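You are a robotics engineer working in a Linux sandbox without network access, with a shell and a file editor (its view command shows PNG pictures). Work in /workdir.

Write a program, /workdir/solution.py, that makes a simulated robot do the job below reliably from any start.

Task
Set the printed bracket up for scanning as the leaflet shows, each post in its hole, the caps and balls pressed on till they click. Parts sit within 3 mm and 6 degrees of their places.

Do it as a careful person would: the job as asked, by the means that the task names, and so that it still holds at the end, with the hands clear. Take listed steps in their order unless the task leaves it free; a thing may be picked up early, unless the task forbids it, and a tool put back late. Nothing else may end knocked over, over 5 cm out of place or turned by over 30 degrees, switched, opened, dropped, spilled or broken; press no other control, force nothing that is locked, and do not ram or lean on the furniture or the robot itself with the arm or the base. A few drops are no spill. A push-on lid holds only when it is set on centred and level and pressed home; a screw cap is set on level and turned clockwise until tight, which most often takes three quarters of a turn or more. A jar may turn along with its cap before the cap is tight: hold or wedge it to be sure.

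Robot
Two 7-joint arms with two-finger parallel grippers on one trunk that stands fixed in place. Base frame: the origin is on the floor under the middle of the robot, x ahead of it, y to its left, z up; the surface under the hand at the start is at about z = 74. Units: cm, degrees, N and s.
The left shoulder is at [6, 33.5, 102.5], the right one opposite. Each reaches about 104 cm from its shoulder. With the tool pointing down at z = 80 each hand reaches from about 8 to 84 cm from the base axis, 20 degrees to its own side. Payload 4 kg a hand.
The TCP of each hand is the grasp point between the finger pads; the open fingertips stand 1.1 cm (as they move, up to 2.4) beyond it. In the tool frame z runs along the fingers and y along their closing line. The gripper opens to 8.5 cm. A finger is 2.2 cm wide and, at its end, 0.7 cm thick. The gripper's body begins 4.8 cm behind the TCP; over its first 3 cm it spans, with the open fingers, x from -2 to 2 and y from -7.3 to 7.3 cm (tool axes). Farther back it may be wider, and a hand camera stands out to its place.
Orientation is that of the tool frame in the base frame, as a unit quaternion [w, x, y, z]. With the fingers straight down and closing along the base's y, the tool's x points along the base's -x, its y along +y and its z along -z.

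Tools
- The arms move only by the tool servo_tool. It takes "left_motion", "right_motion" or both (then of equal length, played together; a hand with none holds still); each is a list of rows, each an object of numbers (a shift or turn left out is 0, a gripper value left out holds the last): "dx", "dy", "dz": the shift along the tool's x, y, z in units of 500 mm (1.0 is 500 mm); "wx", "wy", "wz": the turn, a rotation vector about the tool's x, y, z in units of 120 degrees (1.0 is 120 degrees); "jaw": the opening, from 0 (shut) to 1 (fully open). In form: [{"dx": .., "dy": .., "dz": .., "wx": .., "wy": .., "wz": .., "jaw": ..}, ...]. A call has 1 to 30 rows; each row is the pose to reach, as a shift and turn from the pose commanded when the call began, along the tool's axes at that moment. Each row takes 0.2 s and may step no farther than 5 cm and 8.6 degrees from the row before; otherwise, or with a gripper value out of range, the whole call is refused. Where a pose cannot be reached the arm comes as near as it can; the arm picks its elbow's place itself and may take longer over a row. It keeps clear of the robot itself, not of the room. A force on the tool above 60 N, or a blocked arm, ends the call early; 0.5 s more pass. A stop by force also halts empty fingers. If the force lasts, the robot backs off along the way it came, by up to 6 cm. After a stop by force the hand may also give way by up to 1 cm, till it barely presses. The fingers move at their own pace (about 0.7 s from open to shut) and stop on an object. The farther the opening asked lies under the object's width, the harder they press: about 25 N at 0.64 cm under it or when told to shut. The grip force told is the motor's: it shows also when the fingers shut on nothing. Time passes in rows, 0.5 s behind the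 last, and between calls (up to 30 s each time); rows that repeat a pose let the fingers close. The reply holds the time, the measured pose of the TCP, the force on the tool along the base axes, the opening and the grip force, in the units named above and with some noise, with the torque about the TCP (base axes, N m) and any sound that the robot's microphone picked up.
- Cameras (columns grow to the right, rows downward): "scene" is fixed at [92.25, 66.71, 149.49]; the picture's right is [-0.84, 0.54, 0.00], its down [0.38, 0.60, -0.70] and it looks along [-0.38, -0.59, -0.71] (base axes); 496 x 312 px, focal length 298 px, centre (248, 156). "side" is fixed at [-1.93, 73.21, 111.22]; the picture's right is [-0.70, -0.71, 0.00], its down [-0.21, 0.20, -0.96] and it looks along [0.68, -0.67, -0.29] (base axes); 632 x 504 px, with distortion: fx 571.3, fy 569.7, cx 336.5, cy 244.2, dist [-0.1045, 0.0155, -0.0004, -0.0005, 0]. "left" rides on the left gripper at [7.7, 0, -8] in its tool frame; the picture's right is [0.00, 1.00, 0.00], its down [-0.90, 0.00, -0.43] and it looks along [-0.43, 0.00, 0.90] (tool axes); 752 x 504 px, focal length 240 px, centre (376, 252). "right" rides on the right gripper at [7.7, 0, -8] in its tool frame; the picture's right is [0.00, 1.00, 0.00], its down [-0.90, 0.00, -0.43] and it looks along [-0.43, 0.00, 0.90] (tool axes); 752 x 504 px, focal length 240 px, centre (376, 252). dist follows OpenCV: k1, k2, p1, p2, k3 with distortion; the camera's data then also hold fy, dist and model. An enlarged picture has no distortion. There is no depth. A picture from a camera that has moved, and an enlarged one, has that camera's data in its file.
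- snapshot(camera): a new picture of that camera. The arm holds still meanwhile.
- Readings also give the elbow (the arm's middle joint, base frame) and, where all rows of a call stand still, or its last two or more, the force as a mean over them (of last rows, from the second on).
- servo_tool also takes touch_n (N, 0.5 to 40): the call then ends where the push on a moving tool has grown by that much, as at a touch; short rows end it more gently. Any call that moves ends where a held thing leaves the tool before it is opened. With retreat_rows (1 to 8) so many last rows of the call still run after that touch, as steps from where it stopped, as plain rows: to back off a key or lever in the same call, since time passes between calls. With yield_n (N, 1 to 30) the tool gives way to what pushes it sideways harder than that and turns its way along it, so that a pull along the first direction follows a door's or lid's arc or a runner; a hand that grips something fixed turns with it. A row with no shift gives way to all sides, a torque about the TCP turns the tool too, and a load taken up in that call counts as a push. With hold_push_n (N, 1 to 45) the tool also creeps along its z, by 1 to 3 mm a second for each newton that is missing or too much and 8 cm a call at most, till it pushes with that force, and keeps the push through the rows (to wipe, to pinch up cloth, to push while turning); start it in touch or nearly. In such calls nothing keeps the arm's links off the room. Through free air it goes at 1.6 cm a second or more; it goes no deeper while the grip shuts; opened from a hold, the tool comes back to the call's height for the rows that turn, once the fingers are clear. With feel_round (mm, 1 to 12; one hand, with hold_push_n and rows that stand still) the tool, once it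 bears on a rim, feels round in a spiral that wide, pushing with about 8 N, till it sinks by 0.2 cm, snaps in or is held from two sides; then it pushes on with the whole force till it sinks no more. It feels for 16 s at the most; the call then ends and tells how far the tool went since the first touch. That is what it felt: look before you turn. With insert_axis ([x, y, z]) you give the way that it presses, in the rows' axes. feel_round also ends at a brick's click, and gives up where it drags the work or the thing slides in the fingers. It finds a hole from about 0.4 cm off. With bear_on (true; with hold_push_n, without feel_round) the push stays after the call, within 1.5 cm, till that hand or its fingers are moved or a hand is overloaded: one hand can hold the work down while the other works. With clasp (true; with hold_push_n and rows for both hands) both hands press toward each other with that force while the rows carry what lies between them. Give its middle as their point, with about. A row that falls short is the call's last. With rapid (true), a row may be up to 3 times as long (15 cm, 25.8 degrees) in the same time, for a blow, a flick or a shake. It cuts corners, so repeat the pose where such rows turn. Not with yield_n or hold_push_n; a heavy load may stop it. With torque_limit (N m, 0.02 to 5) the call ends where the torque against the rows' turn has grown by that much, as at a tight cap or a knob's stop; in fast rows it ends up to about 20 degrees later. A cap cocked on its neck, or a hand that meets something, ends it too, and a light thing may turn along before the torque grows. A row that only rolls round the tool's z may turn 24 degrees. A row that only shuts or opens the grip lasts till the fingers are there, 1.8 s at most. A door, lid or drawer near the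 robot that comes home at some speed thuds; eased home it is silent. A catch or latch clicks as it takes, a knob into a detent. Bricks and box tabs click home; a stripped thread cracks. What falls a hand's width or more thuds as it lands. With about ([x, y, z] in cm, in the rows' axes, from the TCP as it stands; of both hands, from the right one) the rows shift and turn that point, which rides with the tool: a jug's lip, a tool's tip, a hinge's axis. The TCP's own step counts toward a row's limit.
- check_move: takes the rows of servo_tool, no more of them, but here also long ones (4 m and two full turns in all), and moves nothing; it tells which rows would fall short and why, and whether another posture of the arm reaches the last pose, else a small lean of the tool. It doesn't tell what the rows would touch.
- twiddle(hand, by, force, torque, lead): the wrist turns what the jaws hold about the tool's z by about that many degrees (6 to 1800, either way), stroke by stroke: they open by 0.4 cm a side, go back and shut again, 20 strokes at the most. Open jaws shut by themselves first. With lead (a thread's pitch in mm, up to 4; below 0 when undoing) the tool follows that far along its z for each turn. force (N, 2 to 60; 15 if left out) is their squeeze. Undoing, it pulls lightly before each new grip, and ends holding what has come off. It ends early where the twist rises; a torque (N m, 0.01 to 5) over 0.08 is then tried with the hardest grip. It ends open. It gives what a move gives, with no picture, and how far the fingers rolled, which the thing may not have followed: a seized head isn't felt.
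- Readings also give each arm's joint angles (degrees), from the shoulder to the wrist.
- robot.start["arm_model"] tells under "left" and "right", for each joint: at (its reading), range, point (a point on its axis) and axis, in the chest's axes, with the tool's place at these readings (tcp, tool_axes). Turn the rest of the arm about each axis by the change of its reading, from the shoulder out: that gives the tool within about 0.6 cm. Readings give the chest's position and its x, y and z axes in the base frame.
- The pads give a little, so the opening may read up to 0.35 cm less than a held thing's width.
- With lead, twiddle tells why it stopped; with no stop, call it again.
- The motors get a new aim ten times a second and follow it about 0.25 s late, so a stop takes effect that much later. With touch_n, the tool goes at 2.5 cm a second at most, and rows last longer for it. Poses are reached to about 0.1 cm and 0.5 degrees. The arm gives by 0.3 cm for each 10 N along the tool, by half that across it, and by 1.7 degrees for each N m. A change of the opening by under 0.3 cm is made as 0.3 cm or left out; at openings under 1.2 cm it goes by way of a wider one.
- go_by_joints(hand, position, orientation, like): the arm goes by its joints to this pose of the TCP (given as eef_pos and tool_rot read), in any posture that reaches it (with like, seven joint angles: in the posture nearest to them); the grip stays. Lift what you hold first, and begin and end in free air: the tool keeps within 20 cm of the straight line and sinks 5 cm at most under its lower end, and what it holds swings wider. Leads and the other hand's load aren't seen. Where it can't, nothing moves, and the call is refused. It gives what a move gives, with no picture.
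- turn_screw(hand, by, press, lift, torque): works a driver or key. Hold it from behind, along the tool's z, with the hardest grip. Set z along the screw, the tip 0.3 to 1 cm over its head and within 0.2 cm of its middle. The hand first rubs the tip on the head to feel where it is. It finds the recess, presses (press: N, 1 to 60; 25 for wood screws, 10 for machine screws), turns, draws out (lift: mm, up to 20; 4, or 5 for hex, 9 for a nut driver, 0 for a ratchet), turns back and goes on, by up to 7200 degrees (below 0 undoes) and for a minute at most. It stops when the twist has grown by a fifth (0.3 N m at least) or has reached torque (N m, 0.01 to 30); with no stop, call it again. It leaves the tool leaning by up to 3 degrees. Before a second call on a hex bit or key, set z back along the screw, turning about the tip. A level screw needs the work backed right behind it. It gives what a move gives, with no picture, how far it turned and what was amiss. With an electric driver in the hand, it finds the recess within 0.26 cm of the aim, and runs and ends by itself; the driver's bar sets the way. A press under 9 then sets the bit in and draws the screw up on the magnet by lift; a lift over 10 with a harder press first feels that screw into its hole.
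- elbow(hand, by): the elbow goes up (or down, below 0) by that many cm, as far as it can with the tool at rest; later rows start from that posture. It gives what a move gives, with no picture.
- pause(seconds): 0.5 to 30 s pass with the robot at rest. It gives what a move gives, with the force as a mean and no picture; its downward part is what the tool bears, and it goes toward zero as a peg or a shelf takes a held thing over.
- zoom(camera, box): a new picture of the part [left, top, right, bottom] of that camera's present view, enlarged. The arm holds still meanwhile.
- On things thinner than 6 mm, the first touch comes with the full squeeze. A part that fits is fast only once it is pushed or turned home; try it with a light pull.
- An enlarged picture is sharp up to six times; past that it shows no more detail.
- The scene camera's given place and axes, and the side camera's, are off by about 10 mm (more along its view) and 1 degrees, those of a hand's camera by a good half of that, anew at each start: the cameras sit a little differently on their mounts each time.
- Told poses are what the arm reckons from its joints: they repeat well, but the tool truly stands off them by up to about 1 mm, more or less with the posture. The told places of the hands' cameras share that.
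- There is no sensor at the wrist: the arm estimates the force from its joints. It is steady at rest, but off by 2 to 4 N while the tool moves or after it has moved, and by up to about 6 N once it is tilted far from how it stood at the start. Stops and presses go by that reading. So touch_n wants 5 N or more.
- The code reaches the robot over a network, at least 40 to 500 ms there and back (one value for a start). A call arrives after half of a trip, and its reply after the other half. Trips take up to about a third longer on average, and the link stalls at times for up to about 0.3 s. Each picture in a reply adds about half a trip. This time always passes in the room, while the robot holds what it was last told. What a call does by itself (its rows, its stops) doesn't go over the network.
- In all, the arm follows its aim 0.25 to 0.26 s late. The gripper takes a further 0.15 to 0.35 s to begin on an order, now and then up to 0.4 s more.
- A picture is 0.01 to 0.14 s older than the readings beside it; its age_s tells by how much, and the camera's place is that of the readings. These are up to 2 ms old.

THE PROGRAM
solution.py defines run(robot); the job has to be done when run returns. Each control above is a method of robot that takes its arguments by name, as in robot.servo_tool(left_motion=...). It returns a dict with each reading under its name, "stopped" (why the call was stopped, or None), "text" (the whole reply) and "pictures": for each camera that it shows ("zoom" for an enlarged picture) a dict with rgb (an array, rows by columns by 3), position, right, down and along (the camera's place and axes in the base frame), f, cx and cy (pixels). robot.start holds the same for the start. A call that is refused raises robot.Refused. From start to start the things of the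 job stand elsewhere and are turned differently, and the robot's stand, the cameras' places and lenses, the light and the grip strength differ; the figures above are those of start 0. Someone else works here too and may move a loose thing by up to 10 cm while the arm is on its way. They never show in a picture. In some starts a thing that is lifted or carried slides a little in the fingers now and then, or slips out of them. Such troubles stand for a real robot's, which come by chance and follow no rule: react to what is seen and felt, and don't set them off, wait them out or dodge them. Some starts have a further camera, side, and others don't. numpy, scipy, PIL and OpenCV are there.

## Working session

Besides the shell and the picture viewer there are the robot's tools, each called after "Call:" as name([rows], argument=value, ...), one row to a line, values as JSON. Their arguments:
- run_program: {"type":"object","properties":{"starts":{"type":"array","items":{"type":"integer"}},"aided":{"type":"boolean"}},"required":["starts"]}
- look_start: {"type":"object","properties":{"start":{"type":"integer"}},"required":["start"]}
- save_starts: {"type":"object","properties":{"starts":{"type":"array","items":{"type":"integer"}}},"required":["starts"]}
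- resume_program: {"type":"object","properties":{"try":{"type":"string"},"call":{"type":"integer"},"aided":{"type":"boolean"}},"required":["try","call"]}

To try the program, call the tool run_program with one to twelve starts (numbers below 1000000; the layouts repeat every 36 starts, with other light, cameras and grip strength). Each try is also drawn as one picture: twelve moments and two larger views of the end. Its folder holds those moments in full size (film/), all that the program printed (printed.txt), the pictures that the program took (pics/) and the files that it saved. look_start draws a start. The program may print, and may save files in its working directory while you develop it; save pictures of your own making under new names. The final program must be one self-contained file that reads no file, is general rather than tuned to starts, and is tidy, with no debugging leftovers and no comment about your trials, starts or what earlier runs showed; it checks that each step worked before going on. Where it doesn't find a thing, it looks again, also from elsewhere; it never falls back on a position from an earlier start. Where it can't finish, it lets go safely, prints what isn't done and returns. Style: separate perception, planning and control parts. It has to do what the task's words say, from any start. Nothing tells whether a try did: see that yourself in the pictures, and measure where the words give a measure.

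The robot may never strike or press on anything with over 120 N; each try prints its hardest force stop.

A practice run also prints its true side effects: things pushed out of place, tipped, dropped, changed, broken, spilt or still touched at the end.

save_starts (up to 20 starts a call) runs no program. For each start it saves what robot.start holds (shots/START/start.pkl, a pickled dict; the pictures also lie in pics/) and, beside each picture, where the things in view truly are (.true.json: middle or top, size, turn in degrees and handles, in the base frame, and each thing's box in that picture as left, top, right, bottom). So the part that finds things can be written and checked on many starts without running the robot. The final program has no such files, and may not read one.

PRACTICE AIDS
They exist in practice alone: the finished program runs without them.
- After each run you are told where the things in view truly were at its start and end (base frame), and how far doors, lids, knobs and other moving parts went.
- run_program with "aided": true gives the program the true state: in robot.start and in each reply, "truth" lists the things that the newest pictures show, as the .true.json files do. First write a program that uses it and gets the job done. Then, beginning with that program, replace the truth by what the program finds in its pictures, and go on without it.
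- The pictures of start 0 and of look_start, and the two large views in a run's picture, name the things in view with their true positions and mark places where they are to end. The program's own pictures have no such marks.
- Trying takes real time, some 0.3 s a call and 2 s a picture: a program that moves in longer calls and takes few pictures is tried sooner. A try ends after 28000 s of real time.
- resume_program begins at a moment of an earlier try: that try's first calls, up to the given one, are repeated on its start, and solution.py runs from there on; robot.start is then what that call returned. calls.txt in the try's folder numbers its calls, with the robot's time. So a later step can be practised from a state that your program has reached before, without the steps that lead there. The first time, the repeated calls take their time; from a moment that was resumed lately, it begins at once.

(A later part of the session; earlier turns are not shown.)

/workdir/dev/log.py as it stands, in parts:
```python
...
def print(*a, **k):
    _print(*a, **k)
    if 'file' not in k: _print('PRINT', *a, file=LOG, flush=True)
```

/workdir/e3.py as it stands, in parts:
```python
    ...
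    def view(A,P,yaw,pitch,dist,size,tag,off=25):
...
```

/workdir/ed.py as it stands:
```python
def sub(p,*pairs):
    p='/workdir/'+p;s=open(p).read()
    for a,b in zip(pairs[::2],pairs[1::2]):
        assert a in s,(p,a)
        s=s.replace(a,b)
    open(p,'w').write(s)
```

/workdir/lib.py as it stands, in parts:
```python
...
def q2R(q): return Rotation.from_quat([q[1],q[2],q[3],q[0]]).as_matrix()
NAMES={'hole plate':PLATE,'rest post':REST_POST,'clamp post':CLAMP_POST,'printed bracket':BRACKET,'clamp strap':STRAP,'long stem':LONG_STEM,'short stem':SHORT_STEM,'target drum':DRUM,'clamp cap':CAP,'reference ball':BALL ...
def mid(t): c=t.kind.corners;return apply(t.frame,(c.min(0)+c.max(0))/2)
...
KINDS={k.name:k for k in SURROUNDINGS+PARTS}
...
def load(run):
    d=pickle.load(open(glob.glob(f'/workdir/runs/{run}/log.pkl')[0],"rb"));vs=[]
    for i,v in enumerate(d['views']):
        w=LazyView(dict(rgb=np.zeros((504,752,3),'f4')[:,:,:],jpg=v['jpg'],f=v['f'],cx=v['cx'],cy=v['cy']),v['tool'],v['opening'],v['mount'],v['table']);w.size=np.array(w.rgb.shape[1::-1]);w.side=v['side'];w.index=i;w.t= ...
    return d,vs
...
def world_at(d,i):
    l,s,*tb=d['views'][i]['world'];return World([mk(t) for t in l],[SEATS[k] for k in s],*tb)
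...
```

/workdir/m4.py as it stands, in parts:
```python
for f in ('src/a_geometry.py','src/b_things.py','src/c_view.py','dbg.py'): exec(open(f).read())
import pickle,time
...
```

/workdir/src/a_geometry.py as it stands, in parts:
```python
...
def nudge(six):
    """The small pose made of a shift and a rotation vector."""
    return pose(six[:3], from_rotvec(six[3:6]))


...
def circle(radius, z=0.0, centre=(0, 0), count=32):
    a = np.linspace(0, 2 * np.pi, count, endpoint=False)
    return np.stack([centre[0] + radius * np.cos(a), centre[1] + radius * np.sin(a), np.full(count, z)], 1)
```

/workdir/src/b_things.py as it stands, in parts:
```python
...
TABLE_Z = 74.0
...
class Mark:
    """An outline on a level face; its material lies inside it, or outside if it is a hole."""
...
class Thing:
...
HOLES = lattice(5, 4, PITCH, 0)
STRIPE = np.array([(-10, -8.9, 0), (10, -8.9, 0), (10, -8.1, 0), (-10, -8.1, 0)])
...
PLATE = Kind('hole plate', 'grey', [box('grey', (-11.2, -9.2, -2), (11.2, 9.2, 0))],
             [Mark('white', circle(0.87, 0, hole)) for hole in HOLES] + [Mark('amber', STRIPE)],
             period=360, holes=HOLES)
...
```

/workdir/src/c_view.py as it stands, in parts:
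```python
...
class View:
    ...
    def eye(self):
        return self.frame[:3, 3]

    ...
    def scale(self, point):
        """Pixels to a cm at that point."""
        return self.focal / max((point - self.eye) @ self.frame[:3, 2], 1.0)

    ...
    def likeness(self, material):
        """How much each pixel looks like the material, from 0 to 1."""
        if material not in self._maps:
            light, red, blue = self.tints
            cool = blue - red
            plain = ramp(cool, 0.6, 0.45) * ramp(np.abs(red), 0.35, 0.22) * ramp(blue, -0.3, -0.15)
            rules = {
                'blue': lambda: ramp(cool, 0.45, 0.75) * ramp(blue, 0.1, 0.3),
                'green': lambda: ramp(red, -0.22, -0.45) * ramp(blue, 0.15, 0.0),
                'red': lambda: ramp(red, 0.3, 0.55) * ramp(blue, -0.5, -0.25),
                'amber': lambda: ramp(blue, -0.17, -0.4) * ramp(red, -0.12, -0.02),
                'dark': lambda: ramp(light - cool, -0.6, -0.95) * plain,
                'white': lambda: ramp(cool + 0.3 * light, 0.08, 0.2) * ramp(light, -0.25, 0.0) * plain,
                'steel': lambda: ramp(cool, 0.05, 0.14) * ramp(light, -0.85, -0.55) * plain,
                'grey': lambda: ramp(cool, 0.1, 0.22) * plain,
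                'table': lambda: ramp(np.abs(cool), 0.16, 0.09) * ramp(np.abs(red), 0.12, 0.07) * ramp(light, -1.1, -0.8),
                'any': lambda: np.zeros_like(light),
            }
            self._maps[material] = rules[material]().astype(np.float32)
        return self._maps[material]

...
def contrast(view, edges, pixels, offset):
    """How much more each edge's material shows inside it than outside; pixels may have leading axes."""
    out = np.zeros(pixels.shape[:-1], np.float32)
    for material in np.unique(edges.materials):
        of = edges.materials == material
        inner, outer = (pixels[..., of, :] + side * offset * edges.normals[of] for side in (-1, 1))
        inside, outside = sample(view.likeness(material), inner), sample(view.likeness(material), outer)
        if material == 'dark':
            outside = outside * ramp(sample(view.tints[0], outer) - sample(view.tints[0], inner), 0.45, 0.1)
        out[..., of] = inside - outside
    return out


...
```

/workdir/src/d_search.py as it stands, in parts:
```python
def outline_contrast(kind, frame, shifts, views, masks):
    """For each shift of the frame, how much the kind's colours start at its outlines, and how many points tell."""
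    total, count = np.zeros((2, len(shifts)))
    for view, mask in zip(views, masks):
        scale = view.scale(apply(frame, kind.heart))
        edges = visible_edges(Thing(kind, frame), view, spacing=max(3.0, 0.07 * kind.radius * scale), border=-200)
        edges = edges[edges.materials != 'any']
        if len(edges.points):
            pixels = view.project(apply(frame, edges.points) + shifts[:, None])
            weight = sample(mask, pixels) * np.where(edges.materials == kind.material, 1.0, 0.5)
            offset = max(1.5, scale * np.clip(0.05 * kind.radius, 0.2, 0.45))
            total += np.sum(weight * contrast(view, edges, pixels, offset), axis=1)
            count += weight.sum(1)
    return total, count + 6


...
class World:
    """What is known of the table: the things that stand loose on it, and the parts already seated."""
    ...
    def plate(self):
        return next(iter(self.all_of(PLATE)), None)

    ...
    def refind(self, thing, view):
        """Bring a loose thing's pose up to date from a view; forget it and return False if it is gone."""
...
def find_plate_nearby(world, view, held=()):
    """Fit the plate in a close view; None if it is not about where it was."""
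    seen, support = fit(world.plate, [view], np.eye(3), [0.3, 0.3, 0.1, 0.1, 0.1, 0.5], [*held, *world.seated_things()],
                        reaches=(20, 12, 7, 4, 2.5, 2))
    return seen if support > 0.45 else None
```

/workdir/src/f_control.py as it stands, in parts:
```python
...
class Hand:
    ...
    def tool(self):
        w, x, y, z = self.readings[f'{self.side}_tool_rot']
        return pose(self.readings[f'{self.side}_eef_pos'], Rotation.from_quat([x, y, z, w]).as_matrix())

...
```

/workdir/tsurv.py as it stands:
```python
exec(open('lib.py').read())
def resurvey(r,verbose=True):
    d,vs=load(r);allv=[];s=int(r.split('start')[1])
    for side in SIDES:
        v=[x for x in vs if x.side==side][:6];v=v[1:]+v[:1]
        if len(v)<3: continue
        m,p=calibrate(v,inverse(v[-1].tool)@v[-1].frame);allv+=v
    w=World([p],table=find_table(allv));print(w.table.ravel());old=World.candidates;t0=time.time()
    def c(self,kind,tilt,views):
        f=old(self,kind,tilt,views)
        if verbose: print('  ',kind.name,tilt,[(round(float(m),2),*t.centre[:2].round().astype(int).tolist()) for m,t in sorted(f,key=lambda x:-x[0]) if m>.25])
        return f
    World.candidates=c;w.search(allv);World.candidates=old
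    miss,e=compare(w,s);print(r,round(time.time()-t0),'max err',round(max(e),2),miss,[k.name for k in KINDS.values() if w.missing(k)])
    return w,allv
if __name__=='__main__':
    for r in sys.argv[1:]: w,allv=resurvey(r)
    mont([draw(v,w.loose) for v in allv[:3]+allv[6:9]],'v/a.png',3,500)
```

```bash
cd /workdir; python - <<'EOF'
from ed import sub
sub('src/b_things.py',"             [Mark('white', circle(0.87, 0, hole)) for hole in HOLES] + [Mark('amber', STRIPE)],",
"             [Mark('ring', circle(radius, 0, hole), hole=radius < 0.7) for hole in HOLES for radius in (0.86, 0.652)]\n             + [Mark('amber', STRIPE)],")
sub('src/c_view.py',
"""                'any': lambda: np.zeros_like(light),
""","""                'ring': lambda: 2.5 * light,
                'any': lambda: np.zeros_like(light),
""",
"""        inner, outer = (pixels[..., of, :] + side * offset * edges.normals[of] for side in (-1, 1))
""","""        depth = np.clip(0.1 * view.scale(view.focus), 0.8, offset) if material == 'ring' else offset
        inner, outer = (pixels[..., of, :] + side * depth * edges.normals[of] for side in (-1, 1))
""".replace("np.clip(0.1 * view.scale(view.focus), 0.8, offset)","np.clip(0.1 * view.focal / (view.eye[2] - TABLE_Z), 0.8, offset)"),
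"        out[..., of] = inside - outside\n","        out[..., of] = np.minimum(inside - outside, 1)\n")
sub('src/d_search.py',"edges = edges[edges.materials != 'any']","edges = edges[~np.isin(edges.materials, ('any', 'ring'))]")
EOF
cat > tplate.py <<'EOF'
exec(open('lib.py').read())
rng=np.random.default_rng(0)
for r in sys.argv[1:]:
    d,vs=load(r);ev=[e for e in d['events'] if e[0]=='plate' and e[3]];ref=np.median([e[3][1] for e in ev],0);ref[:3,:3]=Rotation.from_matrix(ref[:3,:3]).as_matrix();out=[[],[]]
    for e in d['events'][::int(os.environ.get('ST',3))]:
        if e[2][0]!='hole plate': continue
        v=vs[e[1]];W=world_at(d,e[1]);V=d['views'][e[1]];held=[Thing(KINDS[V['load'][0]],v.tool@V['load'][1])] if V['load'] else []
        t0=time.time()
        if e[0]=='refind':
            v.hand+=held;W.plate.frame=ref@nudge([*rng.normal(0,.25,2),0,0,0,rng.normal(0,.5)]);p=W.plate
            M=[];old=World.appraise
            def ap(self,*a):
                x=old(self,*a);M.append(x[0]);return x
            World.appraise=ap;ok=W.refind(p,v);World.appraise=old
            out[0].append(f"{np.linalg.norm((p.centre-ref[:3,3])[:2]):.2f}/{max(M):.2f}".replace('0.','.'))
        else:
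            W.plate.frame=ref@nudge([*rng.normal(0,.15,2),0,0,0,rng.normal(0,.3)])
            S=[];old=fit
            def fit(*a,**k):
                x=old(*a,**k);S.append(x[1]);return x
            p=find_plate_nearby(W,v,held);fit=old
            out[1].append(f"{np.linalg.norm((p.centre-ref[:3,3])[:2]) if p else 9:.2f}/{max(S):.2f}".replace('0.','.'))
        v._maps.clear();[v.__dict__.pop(k,None) for k in ('smooth','tints')]
    print(r,'wide',*out[0],'\n   zoom',*out[1],f'{time.time()-t0:.1f}s')
EOF
ST=2 python tplate.py 011_start1 011_start3 011_start4; python tsurv.py 008_start8 011_start3 011_start4 011_start5| grep -E "start"
```

```text
011_start1 wide .04/.81 .42/.74 
   zoom .03/.67 .16/.54 .06/.58 .42/.49 0.1s
011_start3 wide .08/.84 .08/.73 .09/.78 
   zoom .09/.99 .11/.85 .08/.86 .09/.87 .09/.97 .09/.96 0.1s
011_start4 wide .04/.65 .04/.73 
   zoom .02/.79 .03/.97 0.1s
008_start8 13 max err 0.67 [] []
011_start3 10 max err 0.2 [] []
011_start4 10 max err 0.15 [] []
011_start5 9 max err 0.18 [] []
```

```bash
cd /workdir && ls && wc -l src/*.py dev/*.py && cat src/a_geometry.py src/b_things.py
```

```text
arm0.py
base.py
c1.py
c2.py
col.py
dbg.py
dev
dims.py
e1.py
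e2.py
e3.py
ed.py
kin.py
lg.sh
lib.py
m1.py
m2.py
m3.py
m4.py
m5.py
mk.sh
mont.py
pics
runs
shots
solution.py
src
start0
t1.py
t2.py
t3.py
tplan.py
tplate.py
tref.py
truth.py
tsurv.py
v
worlds.pkl
   95 src/a_geometry.py
  239 src/b_things.py
  252 src/c_view.py
  315 src/d_search.py
  294 src/e_plan.py
  150 src/f_control.py
  240 src/g_job.py
    8 dev/full.py
   76 dev/log.py
    9 dev/survey.py
 1678 total
"""Set a printed bracket up on a hole plate for scanning, as its leaflet shows.

The file has five parts: geometry, the things of the job, perception, planning
and control; the job itself stands at the end. Lengths are in cm, angles in
degrees, forces in N. A pose is a 4 x 4 matrix in the robot's base frame.
"""
from dataclasses import dataclass, field
from functools import cached_property, lru_cache

import cv2
import numpy as np
from scipy.optimize import least_squares
from scipy.spatial import ConvexHull, KDTree
from scipy.spatial.transform import Rotation

# =============================================================================
# Geometry
# =============================================================================

X, Y, Z = np.eye(3)
DOWN = np.diag([-1.0, 1.0, -1.0])


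def unit(v):
    return v / np.maximum(np.linalg.norm(v, axis=-1, keepdims=True), 1e-12)


def turn(axis, degrees):
    """Rotation matrix about an axis; an array of angles gives an array of matrices."""
    angle = np.radians(np.asarray(degrees, float))[..., None, None]
    k = np.cross(np.eye(3), unit(np.asarray(axis, float)))
    return np.eye(3) + np.sin(angle) * k + (1 - np.cos(angle)) * (k @ k)


def from_rotvec(degrees):
    return Rotation.from_rotvec(degrees, degrees=True).as_matrix()


def to_rotvec(matrix):
    return Rotation.from_matrix(matrix).as_rotvec(degrees=True)


def pose(position=(0, 0, 0), rotation=np.eye(3)):
    position, rotation = np.asarray(position, float), np.asarray(rotation, float)
    out = np.zeros(np.broadcast_shapes(position.shape[:-1], rotation.shape[:-2]) + (4, 4))
    out[..., :3, :3], out[..., :3, 3], out[..., 3, 3] = rotation, position, 1
    return out


def nudge(six):
    """The small pose made of a shift and a rotation vector."""
    return pose(six[:3], from_rotvec(six[3:6]))


def inverse(frame):
    back = np.swapaxes(frame[..., :3, :3], -1, -2)
    return pose(-(back @ frame[..., :3, 3:])[..., 0], back)


def apply(frame, points):
    return np.asarray(points, float) @ frame[:3, :3].T + frame[:3, 3]


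def shifted(frame, shift):
    out = np.array(frame)
    out[..., :3, 3] += shift
    return out


def angle_between(a, b):
    return np.degrees(np.arccos(np.clip(np.sum(unit(a) * unit(b), axis=-1), -1, 1)))


def heading(v):
    return np.degrees(np.arctan2(v[..., 1], v[..., 0]))


def wrap(degrees):
    return (degrees + 180) % 360 - 180


def swing(a, b):
    """The least rotation that takes direction a to direction b."""
    axis = np.cross(a, b)
    return turn(axis if np.linalg.norm(axis) > 1e-9 else np.cross(a, [0.3, 0.5, 0.8]), angle_between(a, b))


def tool_axes(yaw, pitch=0.0, roll=0.0):
    """Fingers down; at yaw 0 the camera is on the robot's side, and pitch lowers the camera."""
    return turn(Z, yaw) @ DOWN @ turn(Y, -np.asarray(pitch)) @ turn(X, roll)


def circle(radius, z=0.0, centre=(0, 0), count=32):
    a = np.linspace(0, 2 * np.pi, count, endpoint=False)
    return np.stack([centre[0] + radius * np.cos(a), centre[1] + radius * np.sin(a), np.full(count, z)], 1)


# =============================================================================
# The things of the job
# =============================================================================

TABLE_Z = 74.0
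TABLE_SIZE = np.array([86.0, 140.0])
WITHIN_TABLE = np.array([(30.0, -58.0), (98.0, 58.0)])
PITCH = 4.2
RACK_PITCH = 4.6
PEG_LENGTH = 1.2
JAW_SPAN = 8.52
SIDES = {'left': 1, 'right': -1}


@dataclass(eq=False)
class Piece:
    """A convex piece of one material."""
    material: str
    corners: np.ndarray

    @cached_property
    def hull(self):
        return ConvexHull(self.corners)

    @cached_property
    def planes(self):
        return np.unique(self.hull.equations.round(5), axis=0)


@dataclass(eq=False)
class Mark:
    """An outline on a level face; its material lies inside it, or outside if it is a hole."""
    material: str
    outline: np.ndarray
    hole: bool = False


@dataclass(eq=False)
class Kind:
    """A kind of thing. Its z axis is up as it stands in the fixture."""
    name: str
    material: str
    pieces: list
    marks: list = field(default_factory=list)
    heart: tuple = (0, 0, 0)   # a point amid its main material
    period: float = 0          # the turn about z after which it looks the same; 0 if it is round
    tilts: tuple = (0,)        # the tilts at which it can rest on a level top
    holes: tuple = ()          # the mouths of the holes that take pegs
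    has_peg: bool = False
    width: float = 0.0         # between the fingers
    grips: tuple = ()          # the points that the middle of the pads may take
    finger_floor: float = -9   # the fingertips stay above this height
    entry: float = 0.0         # how far it goes down from first meeting its seat
    clicks: bool = False

    @cached_property
    def corners(self):
        return np.concatenate([piece.corners for piece in self.pieces])

    @cached_property
    def radius(self):
        return np.linalg.norm(self.corners - self.heart, axis=1).max()

    @cached_property
    def skin(self):
        """Points spread over the surface, for telling how near the hand comes."""
        step = np.clip(self.radius / 16, 0.35, 1.2)
        points = [self.corners]
        for piece in self.pieces:
            for a, b, c in piece.corners[piece.hull.simplices]:
                count = int(max(np.linalg.norm(b - a), np.linalg.norm(c - a), np.linalg.norm(c - b)) / step) + 1
                u, v = np.array(np.tril_indices(count + 1))[..., None] / count
                points.append(a + u * (b - a) + v * (c - b))
        points = np.concatenate(points)
        return points[np.unique(np.round(points / step), axis=0, return_index=True)[1]]

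    def resting(self, tilt):
        """Its frame as it rests at that tilt on the plane z = 0, with its heart over the origin."""
        frame = pose(rotation=turn(Y, tilt)) @ pose(-np.array(self.heart))
        return shifted(frame, -Z * apply(frame, self.corners)[:, 2].min())


@dataclass(eq=False)
class Thing:
    kind: Kind
    frame: np.ndarray

    @property
    def centre(self):
        return apply(self.frame, self.kind.heart)

    @property
    def tilt(self):
        return angle_between(self.frame[:3, 2], Z)

    @property
    def skin(self):
        return apply(self.frame, self.kind.skin)


def lathe(material, *profile, centre=(0, 0)):
    return Piece(material, np.concatenate([circle(r, z, centre) for r, z in profile]))


def box(material, low, high):
    return Piece(material, np.array(np.meshgrid(*zip(low, high)), float).reshape(3, -1).T)


def lattice(columns, rows, pitch, z):
    return [((i - (columns - 1) / 2) * pitch, (j - (rows - 1) / 2) * pitch, z)
            for j in range(rows) for i in range(columns)]


def peg(material):
    return lathe(material, (0.4, 0), (0.5, 0.1), (0.5, PEG_LENGTH))


def stem(name, material, length, lying):
    top = length - 0.9
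    return Kind(name, material,
                [peg('steel'), lathe(material, (1.0, 1.2), (1.0, 1.48)), lathe(material, (0.65, 1.48), (0.65, top)),
                 lathe('steel', (0.35, top), (0.35, length - 0.11), (0.25, length))],
                heart=(0, 0, max(2.9, top - 3)), tilts=(0, lying), has_peg=True, width=1.3,
                grips=[(0, 0, max(3.1, top - 3))], finger_floor=1.9, entry=PEG_LENGTH)


def rack(name, columns, rows):
    x, y = columns * RACK_PITCH / 2, rows * RACK_PITCH / 2
    holes = lattice(columns, rows, RACK_PITCH, 1.8)
    return Kind(name, 'dark', [box('dark', (-x, -y, 0), (x, y, 1.8))],
                [Mark('any', circle(0.6, 1.8, hole), hole=True) for hole in holes],
                heart=(0, 0, 1.8), period=180, holes=holes)


HOLES = lattice(5, 4, PITCH, 0)
STRIPE = np.array([(-10, -8.9, 0), (10, -8.9, 0), (10, -8.1, 0), (-10, -8.1, 0)])
FEET = [(-PITCH, 0), (PITCH, 0), (0, 2 * PITCH)]
BOSS = (0, 0.7)

PLATE = Kind('hole plate', 'grey', [box('grey', (-11.2, -9.2, -2), (11.2, 9.2, 0))],
             [Mark('ring', circle(radius, 0, hole), hole=radius < 0.7) for hole in HOLES for radius in (0.86, 0.652)]
             + [Mark('amber', STRIPE)],
             period=360, holes=HOLES)
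LEAFLET = Kind('leaflet', 'white', [Piece('white', box('white', (0, -21, 0), (0.2, 21, 30.9)).corners @ turn(Y, 30).T)],
               heart=(2.5, 0, 4.3), period=360)
WIDE_RACK = rack('wide rack', 3, 2)
LONG_RACK = rack('long rack', 4, 1)
REST_POST = Kind('rest post', 'blue',
                 [peg('steel'), lathe('blue', (1.1, 1.2), (1.1, 2.92), (1.01, 3.0)),
                  lathe('steel', (0.4, 3.0), (0.4, 4.0), (0.22, 4.2))],
                 heart=(0, 0, 2.1), tilts=(0, 90), has_peg=True, width=2.2,
                 grips=[(0, 0, 2.2)], finger_floor=1.55, entry=PEG_LENGTH)
CLAMP_POST = Kind('clamp post', 'amber',
                  [peg('amber'), lathe('amber', (0.895, 1.2), (0.895, 3.76), (0.86, 3.8)),
                   lathe('amber', (0.4, 3.8), (0.4, 5.73), (0.28, 5.85))],
                  heart=(0, 0, 2.5), tilts=(0, 90), has_peg=True, width=1.8,
                  grips=[(0, 0, 2.7)], finger_floor=1.6, entry=PEG_LENGTH)
BRACKET = Kind('bracket', 'amber',
               [Piece('amber', np.concatenate([circle(1.15, z, end) for z in (0, 0.8) for end in (BOSS, foot)]))
                for foot in FEET] + [lathe('amber', (2.11, 0), (2.11, 0.8), centre=BOSS),
                                     lathe('amber', (2.0, 0.8), (2.0, 3.29), (1.89, 3.4), centre=BOSS)],
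               [Mark('any', circle(0.46, 0.8, foot), hole=True) for foot in FEET],
               heart=(*BOSS, 0.8), period=360, width=4.0, grips=[(*BOSS, 2.4)], finger_floor=1.3, entry=1.2)
STRAP = Kind('strap', 'red', [box('red', (-5.59, -1, 0), (5.59, 1, 1))],
             [Mark('any', circle(0.49, 1, (x, 0)), hole=True) for x in (-PITCH, PITCH)],
             heart=(0, 0, 0.5), period=180, width=2.0, grips=[(x, 0, 0.5) for x in (-4.2, -3.6, 0, 3.6, 4.2)], entry=2.1)
CAP = Kind('cap', 'dark', [lathe('dark', (1.12, 0), (1.12, 1.34), (0.9, 1.58))],
           heart=(0, 0, 0.8), tilts=(0, 90, 180), width=2.2, grips=[(0, 0, 0.8)], finger_floor=0.3, entry=1.1, clicks=True)
DRUM = Kind('target drum', 'dark', [peg('steel'), lathe('dark', (1.5, 1.2), (1.5, 3.68), (1.38, 3.81))],
            [Mark('white', circle(0.9, 3.81)), Mark('white', circle(0.35, 3.81), hole=True)],
            heart=(0, 0, 2.0), tilts=(0, 90), has_peg=True, width=3.0,
            grips=[(0, 0, 2.6)], finger_floor=1.6, entry=PEG_LENGTH)
SHORT_STEM = stem('short stem', 'green', 5.1, 97)
LONG_STEM = stem('long stem', 'dark', 9.3, 93)
BALL = Kind('ball', 'white',
            [lathe('steel', (0.905, 0), (0.905, 0.94), (0.85, 1.0)),
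             lathe('white', *[(1.406 * np.sin(a), 2.19 - 1.406 * np.cos(a)) for a in np.linspace(0.55, 3.1, 16)])],
            heart=(0, 0, 2.19), tilts=(76.4, 0), width=2.8, grips=[(0, 0, 2.19)], entry=0.9, clicks=True)


@dataclass(eq=False)
class Seat:
    """A part's place: the column and row of the holes under it, and its foot's height over the plate."""
    kind: Kind
    column: float
    row: float
    height: float = -PEG_LENGTH

    def frame(self, plate):
        return plate.frame @ pose((self.column * PITCH, self.row * PITCH, self.height))


LEAFLET_STEPS = [
    [Seat(REST_POST, -1, -0.5), Seat(REST_POST, 1, -0.5), Seat(REST_POST, 0, 1.5)],
    [Seat(CLAMP_POST, -1, 0.5), Seat(CLAMP_POST, 1, 0.5)],
    [Seat(BRACKET, 0, -0.5, 1.8)],
    [Seat(STRAP, 0, 0.5, 2.6)],
    [Seat(CAP, -1, 0.5, 3.6), Seat(CAP, 1, 0.5, 3.6)],
    [Seat(DRUM, 2, 1.5)],
    [Seat(SHORT_STEM, -1, -1.5), Seat(LONG_STEM, 2, -0.5), Seat(LONG_STEM, -2, 1.5)],
    [Seat(BALL, -1, -1.5, 3.0), Seat(BALL, 2, -0.5, 7.2), Seat(BALL, -2, 1.5, 7.2)],
]
SEATS = [seat for step in LEAFLET_STEPS for seat in step]
SURROUNDINGS = (PLATE, LEAFLET, WIDE_RACK, LONG_RACK)
PARTS = (BRACKET, STRAP, REST_POST, SHORT_STEM, CLAMP_POST, LONG_STEM, DRUM, CAP, BALL)


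def fingertip(opening):
    """How far the fingertips stand beyond the TCP."""
    return np.sqrt(5.715 ** 2 - (3.757 - (8.5 - opening) / 2) ** 2) - 3.29


def finger_boxes(opening):
    """The pads, their backs and the knuckles as (low, high) corners in the tool frame."""
    tip, y = fingertip(opening), opening / 2
    one = np.array([[(-1.1, y, tip - 3.75), (1.1, y + 0.7, tip)],
                    [(-0.75, y + 0.7, tip - 3.75), (0.75, y + 1.3, tip - 0.6)],
                    [(-1.4, y, tip - 5.5), (1.4, y + 3.2, tip - 3.8)]])
    return np.concatenate([one, np.sort(one * [1, -1, 1], axis=1)])


BODY_BOXES = np.array([[(-2, -6.7, -8), (2, 6.7, -3)],          # linkage
                       [(-3, -4.3, -12), (3, 4.3, -4.8)],       # palm
                       [(-5.4, -2.5, -12), (-3, 2.5, -7.7)],    # cable block
                       [(3, -1.6, -11.2), (9.7, 1.6, -7.7)],    # camera
                       [(3, -5, -17), (8, 5, -13)],             # vision module
                       [(-4.5, -4.5, -36), (4.5, 4.5, -9.5)]])  # wrist


@lru_cache(maxsize=None)
def hand_in_view(opening):
    """The parts of the gripper that its own camera sees."""
    pieces = [box('dark', low, high) for low, high in finger_boxes(opening)]
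    root = box('dark', (-2, 0.6, -9), (2, 5.5, -7)).corners
    links = [Piece('dark', np.concatenate([pieces[i].corners, root * [1, side, 1]]))
             for i, side in ((2, 1), (5, -1))]
    return Kind('hand', 'dark', pieces + links + [box('dark', (-3.7, -2, -12), (3.7, 2, -6))])
```

```bash
cd /workdir && cat src/c_view.py
```

```text
# =============================================================================
# Perception
# =============================================================================

FAINT = ('any', 'steel', 'white', 'dark')   # materials whose edges may show without their colour


def ramp(value, zero, one):
    return np.clip((value - zero) / (one - zero), 0, 1)


def sample(image, pixels):
    """Bilinear look-up at an array of (column, row) places."""
    grid = np.ascontiguousarray(pixels, np.float32).reshape(len(pixels), -1, 2)
    values = cv2.remap(image, grid, None, cv2.INTER_LINEAR, borderMode=cv2.BORDER_REPLICATE)
    return values.reshape(pixels.shape[:-1] + image.shape[2:])


class View:
    """A hand camera's picture, with the tool's pose and the camera's mount on the tool."""

    def __init__(self, picture, tool, opening, mount, table_colour):
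        self.rgb = np.asarray(picture['rgb'], np.float32)
        self.focal = picture['f']
        self.middle = np.array([picture['cx'], picture['cy']]) - 0.5
        self.size = np.array(self.rgb.shape[1::-1])
        self.tool = tool
        self.frame = tool @ mount
        self.hand = [Thing(hand_in_view(round(opening, 1)), tool)]
        self.table_colour = table_colour
        self._maps = {}

    @property
    def eye(self):
        return self.frame[:3, 3]

    def project(self, points):
        local = (points - self.eye) @ self.frame[:3, :3]
        return local[..., :2] / np.maximum(local[..., 2:], 0.3) * self.focal + self.middle

    def contains(self, pixels, border):
        return np.all((pixels > border) & (pixels < self.size - 1 - border), axis=-1)

    def scale(self, point):
        """Pixels to a cm at that point."""
        return self.focal / max((point - self.eye) @ self.frame[:3, 2], 1.0)

    @cached_property
    def smooth(self):
        return cv2.GaussianBlur(self.rgb, (0, 0), 0.8)

    @cached_property
    def tints(self):
        """Lightness, redness and blueness as logarithms, each against the bare table nearby."""
        log = np.log((self.smooth + 6) / (self.table_colour + 6)).astype(np.float32)
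        light, red, blue = log[..., 1], log[..., 0] - log[..., 1], log[..., 2] - log[..., 1]
        bare = ((np.abs(red) < 0.05) & (np.abs(blue) < 0.07) & (light > -0.8)).astype(np.float32)
        total, weight = (cv2.GaussianBlur(cv2.resize(a, (47, 32), interpolation=cv2.INTER_AREA), (0, 0), 3)
                         for a in (light * bare, bare))
        return light - cv2.resize(total / (weight + 0.05), tuple(map(int, self.size))), red, blue

    def likeness(self, material):
        """How much each pixel looks like the material, from 0 to 1."""
        if material not in self._maps:
            light, red, blue = self.tints
            cool = blue - red
            plain = ramp(cool, 0.6, 0.45) * ramp(np.abs(red), 0.35, 0.22) * ramp(blue, -0.3, -0.15)
            rules = {
                'blue': lambda: ramp(cool, 0.45, 0.75) * ramp(blue, 0.1, 0.3),
                'green': lambda: ramp(red, -0.22, -0.45) * ramp(blue, 0.15, 0.0),
                'red': lambda: ramp(red, 0.3, 0.55) * ramp(blue, -0.5, -0.25),
                'amber': lambda: ramp(blue, -0.17, -0.4) * ramp(red, -0.12, -0.02),
                'dark': lambda: ramp(light - cool, -0.6, -0.95) * plain,
                'white': lambda: ramp(cool + 0.3 * light, 0.08, 0.2) * ramp(light, -0.25, 0.0) * plain,
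                'steel': lambda: ramp(cool, 0.05, 0.14) * ramp(light, -0.85, -0.55) * plain,
                'grey': lambda: ramp(cool, 0.1, 0.22) * plain,
                'table': lambda: ramp(np.abs(cool), 0.16, 0.09) * ramp(np.abs(red), 0.12, 0.07) * ramp(light, -1.1, -0.8),
                'ring': lambda: 2.5 * light,
                'any': lambda: np.zeros_like(light),
            }
            self._maps[material] = rules[material]().astype(np.float32)
        return self._maps[material]

    def over(self, area):
        """A mask that is 1 where the picture has this rectangle of the table's plane for its background."""
        columns, rows = (np.arange(n, dtype=np.float32) - middle for n, middle in zip(self.size, self.middle))
        rays = [right * columns + down * rows[:, None] + along * self.focal for right, down, along in self.frame[:3, :3]]
        reach = (self.eye[2] - TABLE_Z) / np.maximum(-rays[2], 1e-3)
        x, y = (self.eye[i] + reach * rays[i] for i in (0, 1))
        return (x > area[0, 0]) & (x < area[1, 0]) & (y > area[0, 1]) & (y < area[1, 1])

    def open_area(self, things):
        """A mask that is 1 where neither the hand nor any of these things shows."""
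        mask = np.ones(self.size[::-1], np.uint8)
        for thing in [*things, *self.hand]:
            for piece in thing.kind.pieces:
                points = apply(thing.frame, piece.corners)
                if ((points - self.eye) @ self.frame[:3, 2]).max() > 1:
                    pixels = np.clip(self.project(points), -30000, 30000)
                    cv2.fillConvexPoly(mask, cv2.convexHull(np.round(pixels).astype(np.int32)), 0)
        return cv2.erode(mask, np.ones((5, 5), np.uint8), borderValue=0).astype(np.float32)


@dataclass
class Edges:
    """Points on a thing's outlines as one view shows them; the normals point away from their material."""
    points: np.ndarray
    normals: np.ndarray
    materials: np.ndarray

    def __getitem__(self, keep):
        return Edges(self.points[keep], self.normals[keep], self.materials[keep])


def first_hit(piece, frame, eye, targets):
    """Where the rays from the eye enter the piece, as a share of the way to their targets."""
    local = inverse(frame)
    origin = apply(local, eye)
    slope = (apply(local, targets) - origin) @ piece.planes[:, :3].T
    slope[np.abs(slope) < 1e-9] = 1e-9
    cross = -(piece.planes[:, :3] @ origin + piece.planes[:, 3]) / slope
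    enter = np.where(slope < 0, cross, 0).max(1)
    leave = np.where(slope > 0, cross, np.inf).min(1)
    return np.where(enter < leave, enter, np.inf)


def trace(loop, pixels, spacing):
    """Points about a spacing apart along a closed outline, and the outward normals in the picture."""
    run = np.roll(pixels, -1, 0) - pixels
    length = np.clip(np.linalg.norm(run, axis=1), 1e-6, 600)
    ends = np.cumsum(length)
    count = int(np.clip(ends[-1] / spacing, 8, 160))
    along = (np.arange(count) + 0.5) * ends[-1] / count
    i = np.searchsorted(ends, along)
    share = (1 - (ends[i] - along) / length[i])[:, None]
    sense = np.sign(np.sum(pixels[:, 0] * run[:, 1] - pixels[:, 1] * run[:, 0]))
    return loop[i] * (1 - share) + np.roll(loop, -1, 0)[i] * share, sense * unit(run[i])[:, ::-1] * [1, -1]


def visible_edges(thing, view, blockers=(), spacing=4.0, border=3):
    """The outlines of a thing that neither it nor the blockers hide, in its own frame."""
    kind, frame = thing.kind, thing.frame
    parts = []
    for index, piece in enumerate(kind.pieces):
        pixels = view.project(apply(frame, piece.corners))
        hull = cv2.convexHull(pixels.astype(np.float32), returnPoints=False)[:, 0]
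        parts.append((*trace(piece.corners[hull], pixels[hull], spacing), piece.material, index))
    for mark in kind.marks:
        if apply(inverse(frame), view.eye)[2] > mark.outline[0, 2] + 1.5:
            points, normals = trace(mark.outline, view.project(apply(frame, mark.outline)), spacing)
            parts.append((points, -normals if mark.hole else normals, mark.material, -1))
    counts = [len(part[0]) for part in parts]
    edges = Edges(np.concatenate([part[0] for part in parts]), np.concatenate([part[1] for part in parts]),
                  np.repeat([part[2] for part in parts], counts))
    owner = np.repeat([part[3] for part in parts], counts)
    world = apply(frame, edges.points)
    beside = world + 0.04 * edges.normals @ view.frame[:3, :2].T
    in_front = 1 - 0.15 / np.linalg.norm(world - view.eye, axis=1)
    keep = view.contains(view.project(world), border) & ((world - view.eye) @ view.frame[:3, 2] > 2)
    for index, piece in enumerate(kind.pieces):
        if len(parts) > 1:
            hit = first_hit(piece, frame, view.eye, beside)
            same = (edges.materials == piece.material) & (owner >= 0)
            keep &= (owner == index) | ~((hit < in_front) | (same & np.isfinite(hit)))
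    for other in blockers:
        sight = unit(other.centre - view.eye)
        near = keep & (np.linalg.norm(np.cross(unit(world - view.eye), sight), axis=1)
                       * np.linalg.norm(other.centre - view.eye) < other.kind.radius + 0.2)
        for piece in other.kind.pieces if near.any() else ():
            keep[near] &= first_hit(piece, other.frame, view.eye, beside[near]) > in_front[near]
    return edges[keep]


def contrast(view, edges, pixels, offset):
    """How much more each edge's material shows inside it than outside; pixels may have leading axes."""
    out = np.zeros(pixels.shape[:-1], np.float32)
    for material in np.unique(edges.materials):
        of = edges.materials == material
        depth = np.clip(0.1 * view.focal / (view.eye[2] - TABLE_Z), 0.8, offset) if material == 'ring' else offset
        inner, outer = (pixels[..., of, :] + side * depth * edges.normals[of] for side in (-1, 1))
        inside, outside = sample(view.likeness(material), inner), sample(view.likeness(material), outer)
        if material == 'dark':
            outside = outside * ramp(sample(view.tints[0], outer) - sample(view.tints[0], inner), 0.45, 0.1)
        out[..., of] = np.minimum(inside - outside, 1)
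    return out


def match_edges(view, edges, frame, reach):
    """For each edge point, the place across it where the picture changes as it should, and a weight."""
    pixels = view.project(apply(frame, edges.points))
    steps = np.arange(-reach - 2, reach + 2.01, 0.5)
    line = pixels[None] + steps[:, None, None] * edges.normals
    colour = sample(view.smooth, line)
    change = np.zeros(line.shape[:2])
    change[1:-1] = np.linalg.norm(colour[2:] - colour[:-2], axis=2)
    fitting = np.maximum(contrast(view, edges, line, 2.5), np.where(np.isin(edges.materials, FAINT), 0.25, 0.05))
    merit = np.sqrt(change) * fitting * np.exp(-0.5 * (steps[:, None] / (1.2 * reach)) ** 2)
    best, each = merit[4:-4].argmax(0) + 4, np.arange(len(pixels))
    window = best + np.arange(-2, 3)[:, None]
    best = window[change[window, each].argmax(0), each]
    left, peak, right = (change[best + k, each] for k in (-2, 0, 2))
    bend = 2 * peak - left - right
    shift = steps[best] + np.clip(0.5 * (right - left) / np.maximum(bend, 1e-3), -1, 1)
    weight = ramp(peak, 3, 12) * ramp(fitting[best, each], 0, 0.5) * (bend > 0)
    return np.sum(pixels * edges.normals, axis=1) + shift, weight


def fit(thing, views, axes, spread, blockers=(), reaches=(7, 4, 2.5, 2)):
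    """Move a thing so that its outlines meet the pictures' edges.

    spread: how far it may be off along and about the given axes. Returns the thing and
    the share of its outlines that the pictures bear out.
    """
    anchor = pose(thing.centre, axes)
    local = inverse(anchor) @ thing.frame
    free = np.flatnonzero(spread)
    basis = np.diag(np.asarray(spread, float))[:, free]
    state, support = np.zeros(len(free)), 0.0

    def place(values):
        return anchor @ nudge(basis @ values) @ local

    for reach in reaches:
        now = Thing(thing.kind, place(state))
        found = []
        for view in views:
            edges = visible_edges(now, view, [*blockers, *view.hand])
            if len(edges.points):
                found.append((view, edges, *match_edges(view, edges, now.frame, reach)))
        if not found:
            return now, 0.0
        weight = np.concatenate([item[3] for item in found])

        def misses(values):
            frame = place(values)
            return np.concatenate([np.sum(v.project(apply(frame, e.points)) * e.normals, axis=1) - goal
                                   for v, e, goal, _ in found])

        miss = misses(state)
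        slopes = np.stack([(misses(state + 0.01 * step) - miss) / 0.01 for step in np.eye(len(free))], 1)
        change = np.zeros(len(free))
        for tolerance in np.array([1, 0.5, 0.3, 0.2, 0.2]) * reach:
            trust = 0.5 * weight / (1 + ((miss + slopes @ change) / tolerance) ** 2) ** 2
            change = -np.linalg.solve(slopes.T @ (trust[:, None] * slopes) + np.eye(len(free)),
                                      slopes.T @ (trust * miss) + state)
        state = state + change
        counted = np.where(np.isin(np.concatenate([item[1].materials for item in found]), ('any', 'steel')), 0.3, 1.0)
        slack = max(1.3, 0.02 * views[0].scale(thing.centre))
        support = np.sum(counted * (weight > 0.3) * (np.abs(miss + slopes @ change) < slack)) / (counted.sum() + 5)
    return Thing(thing.kind, place(state)), support
```

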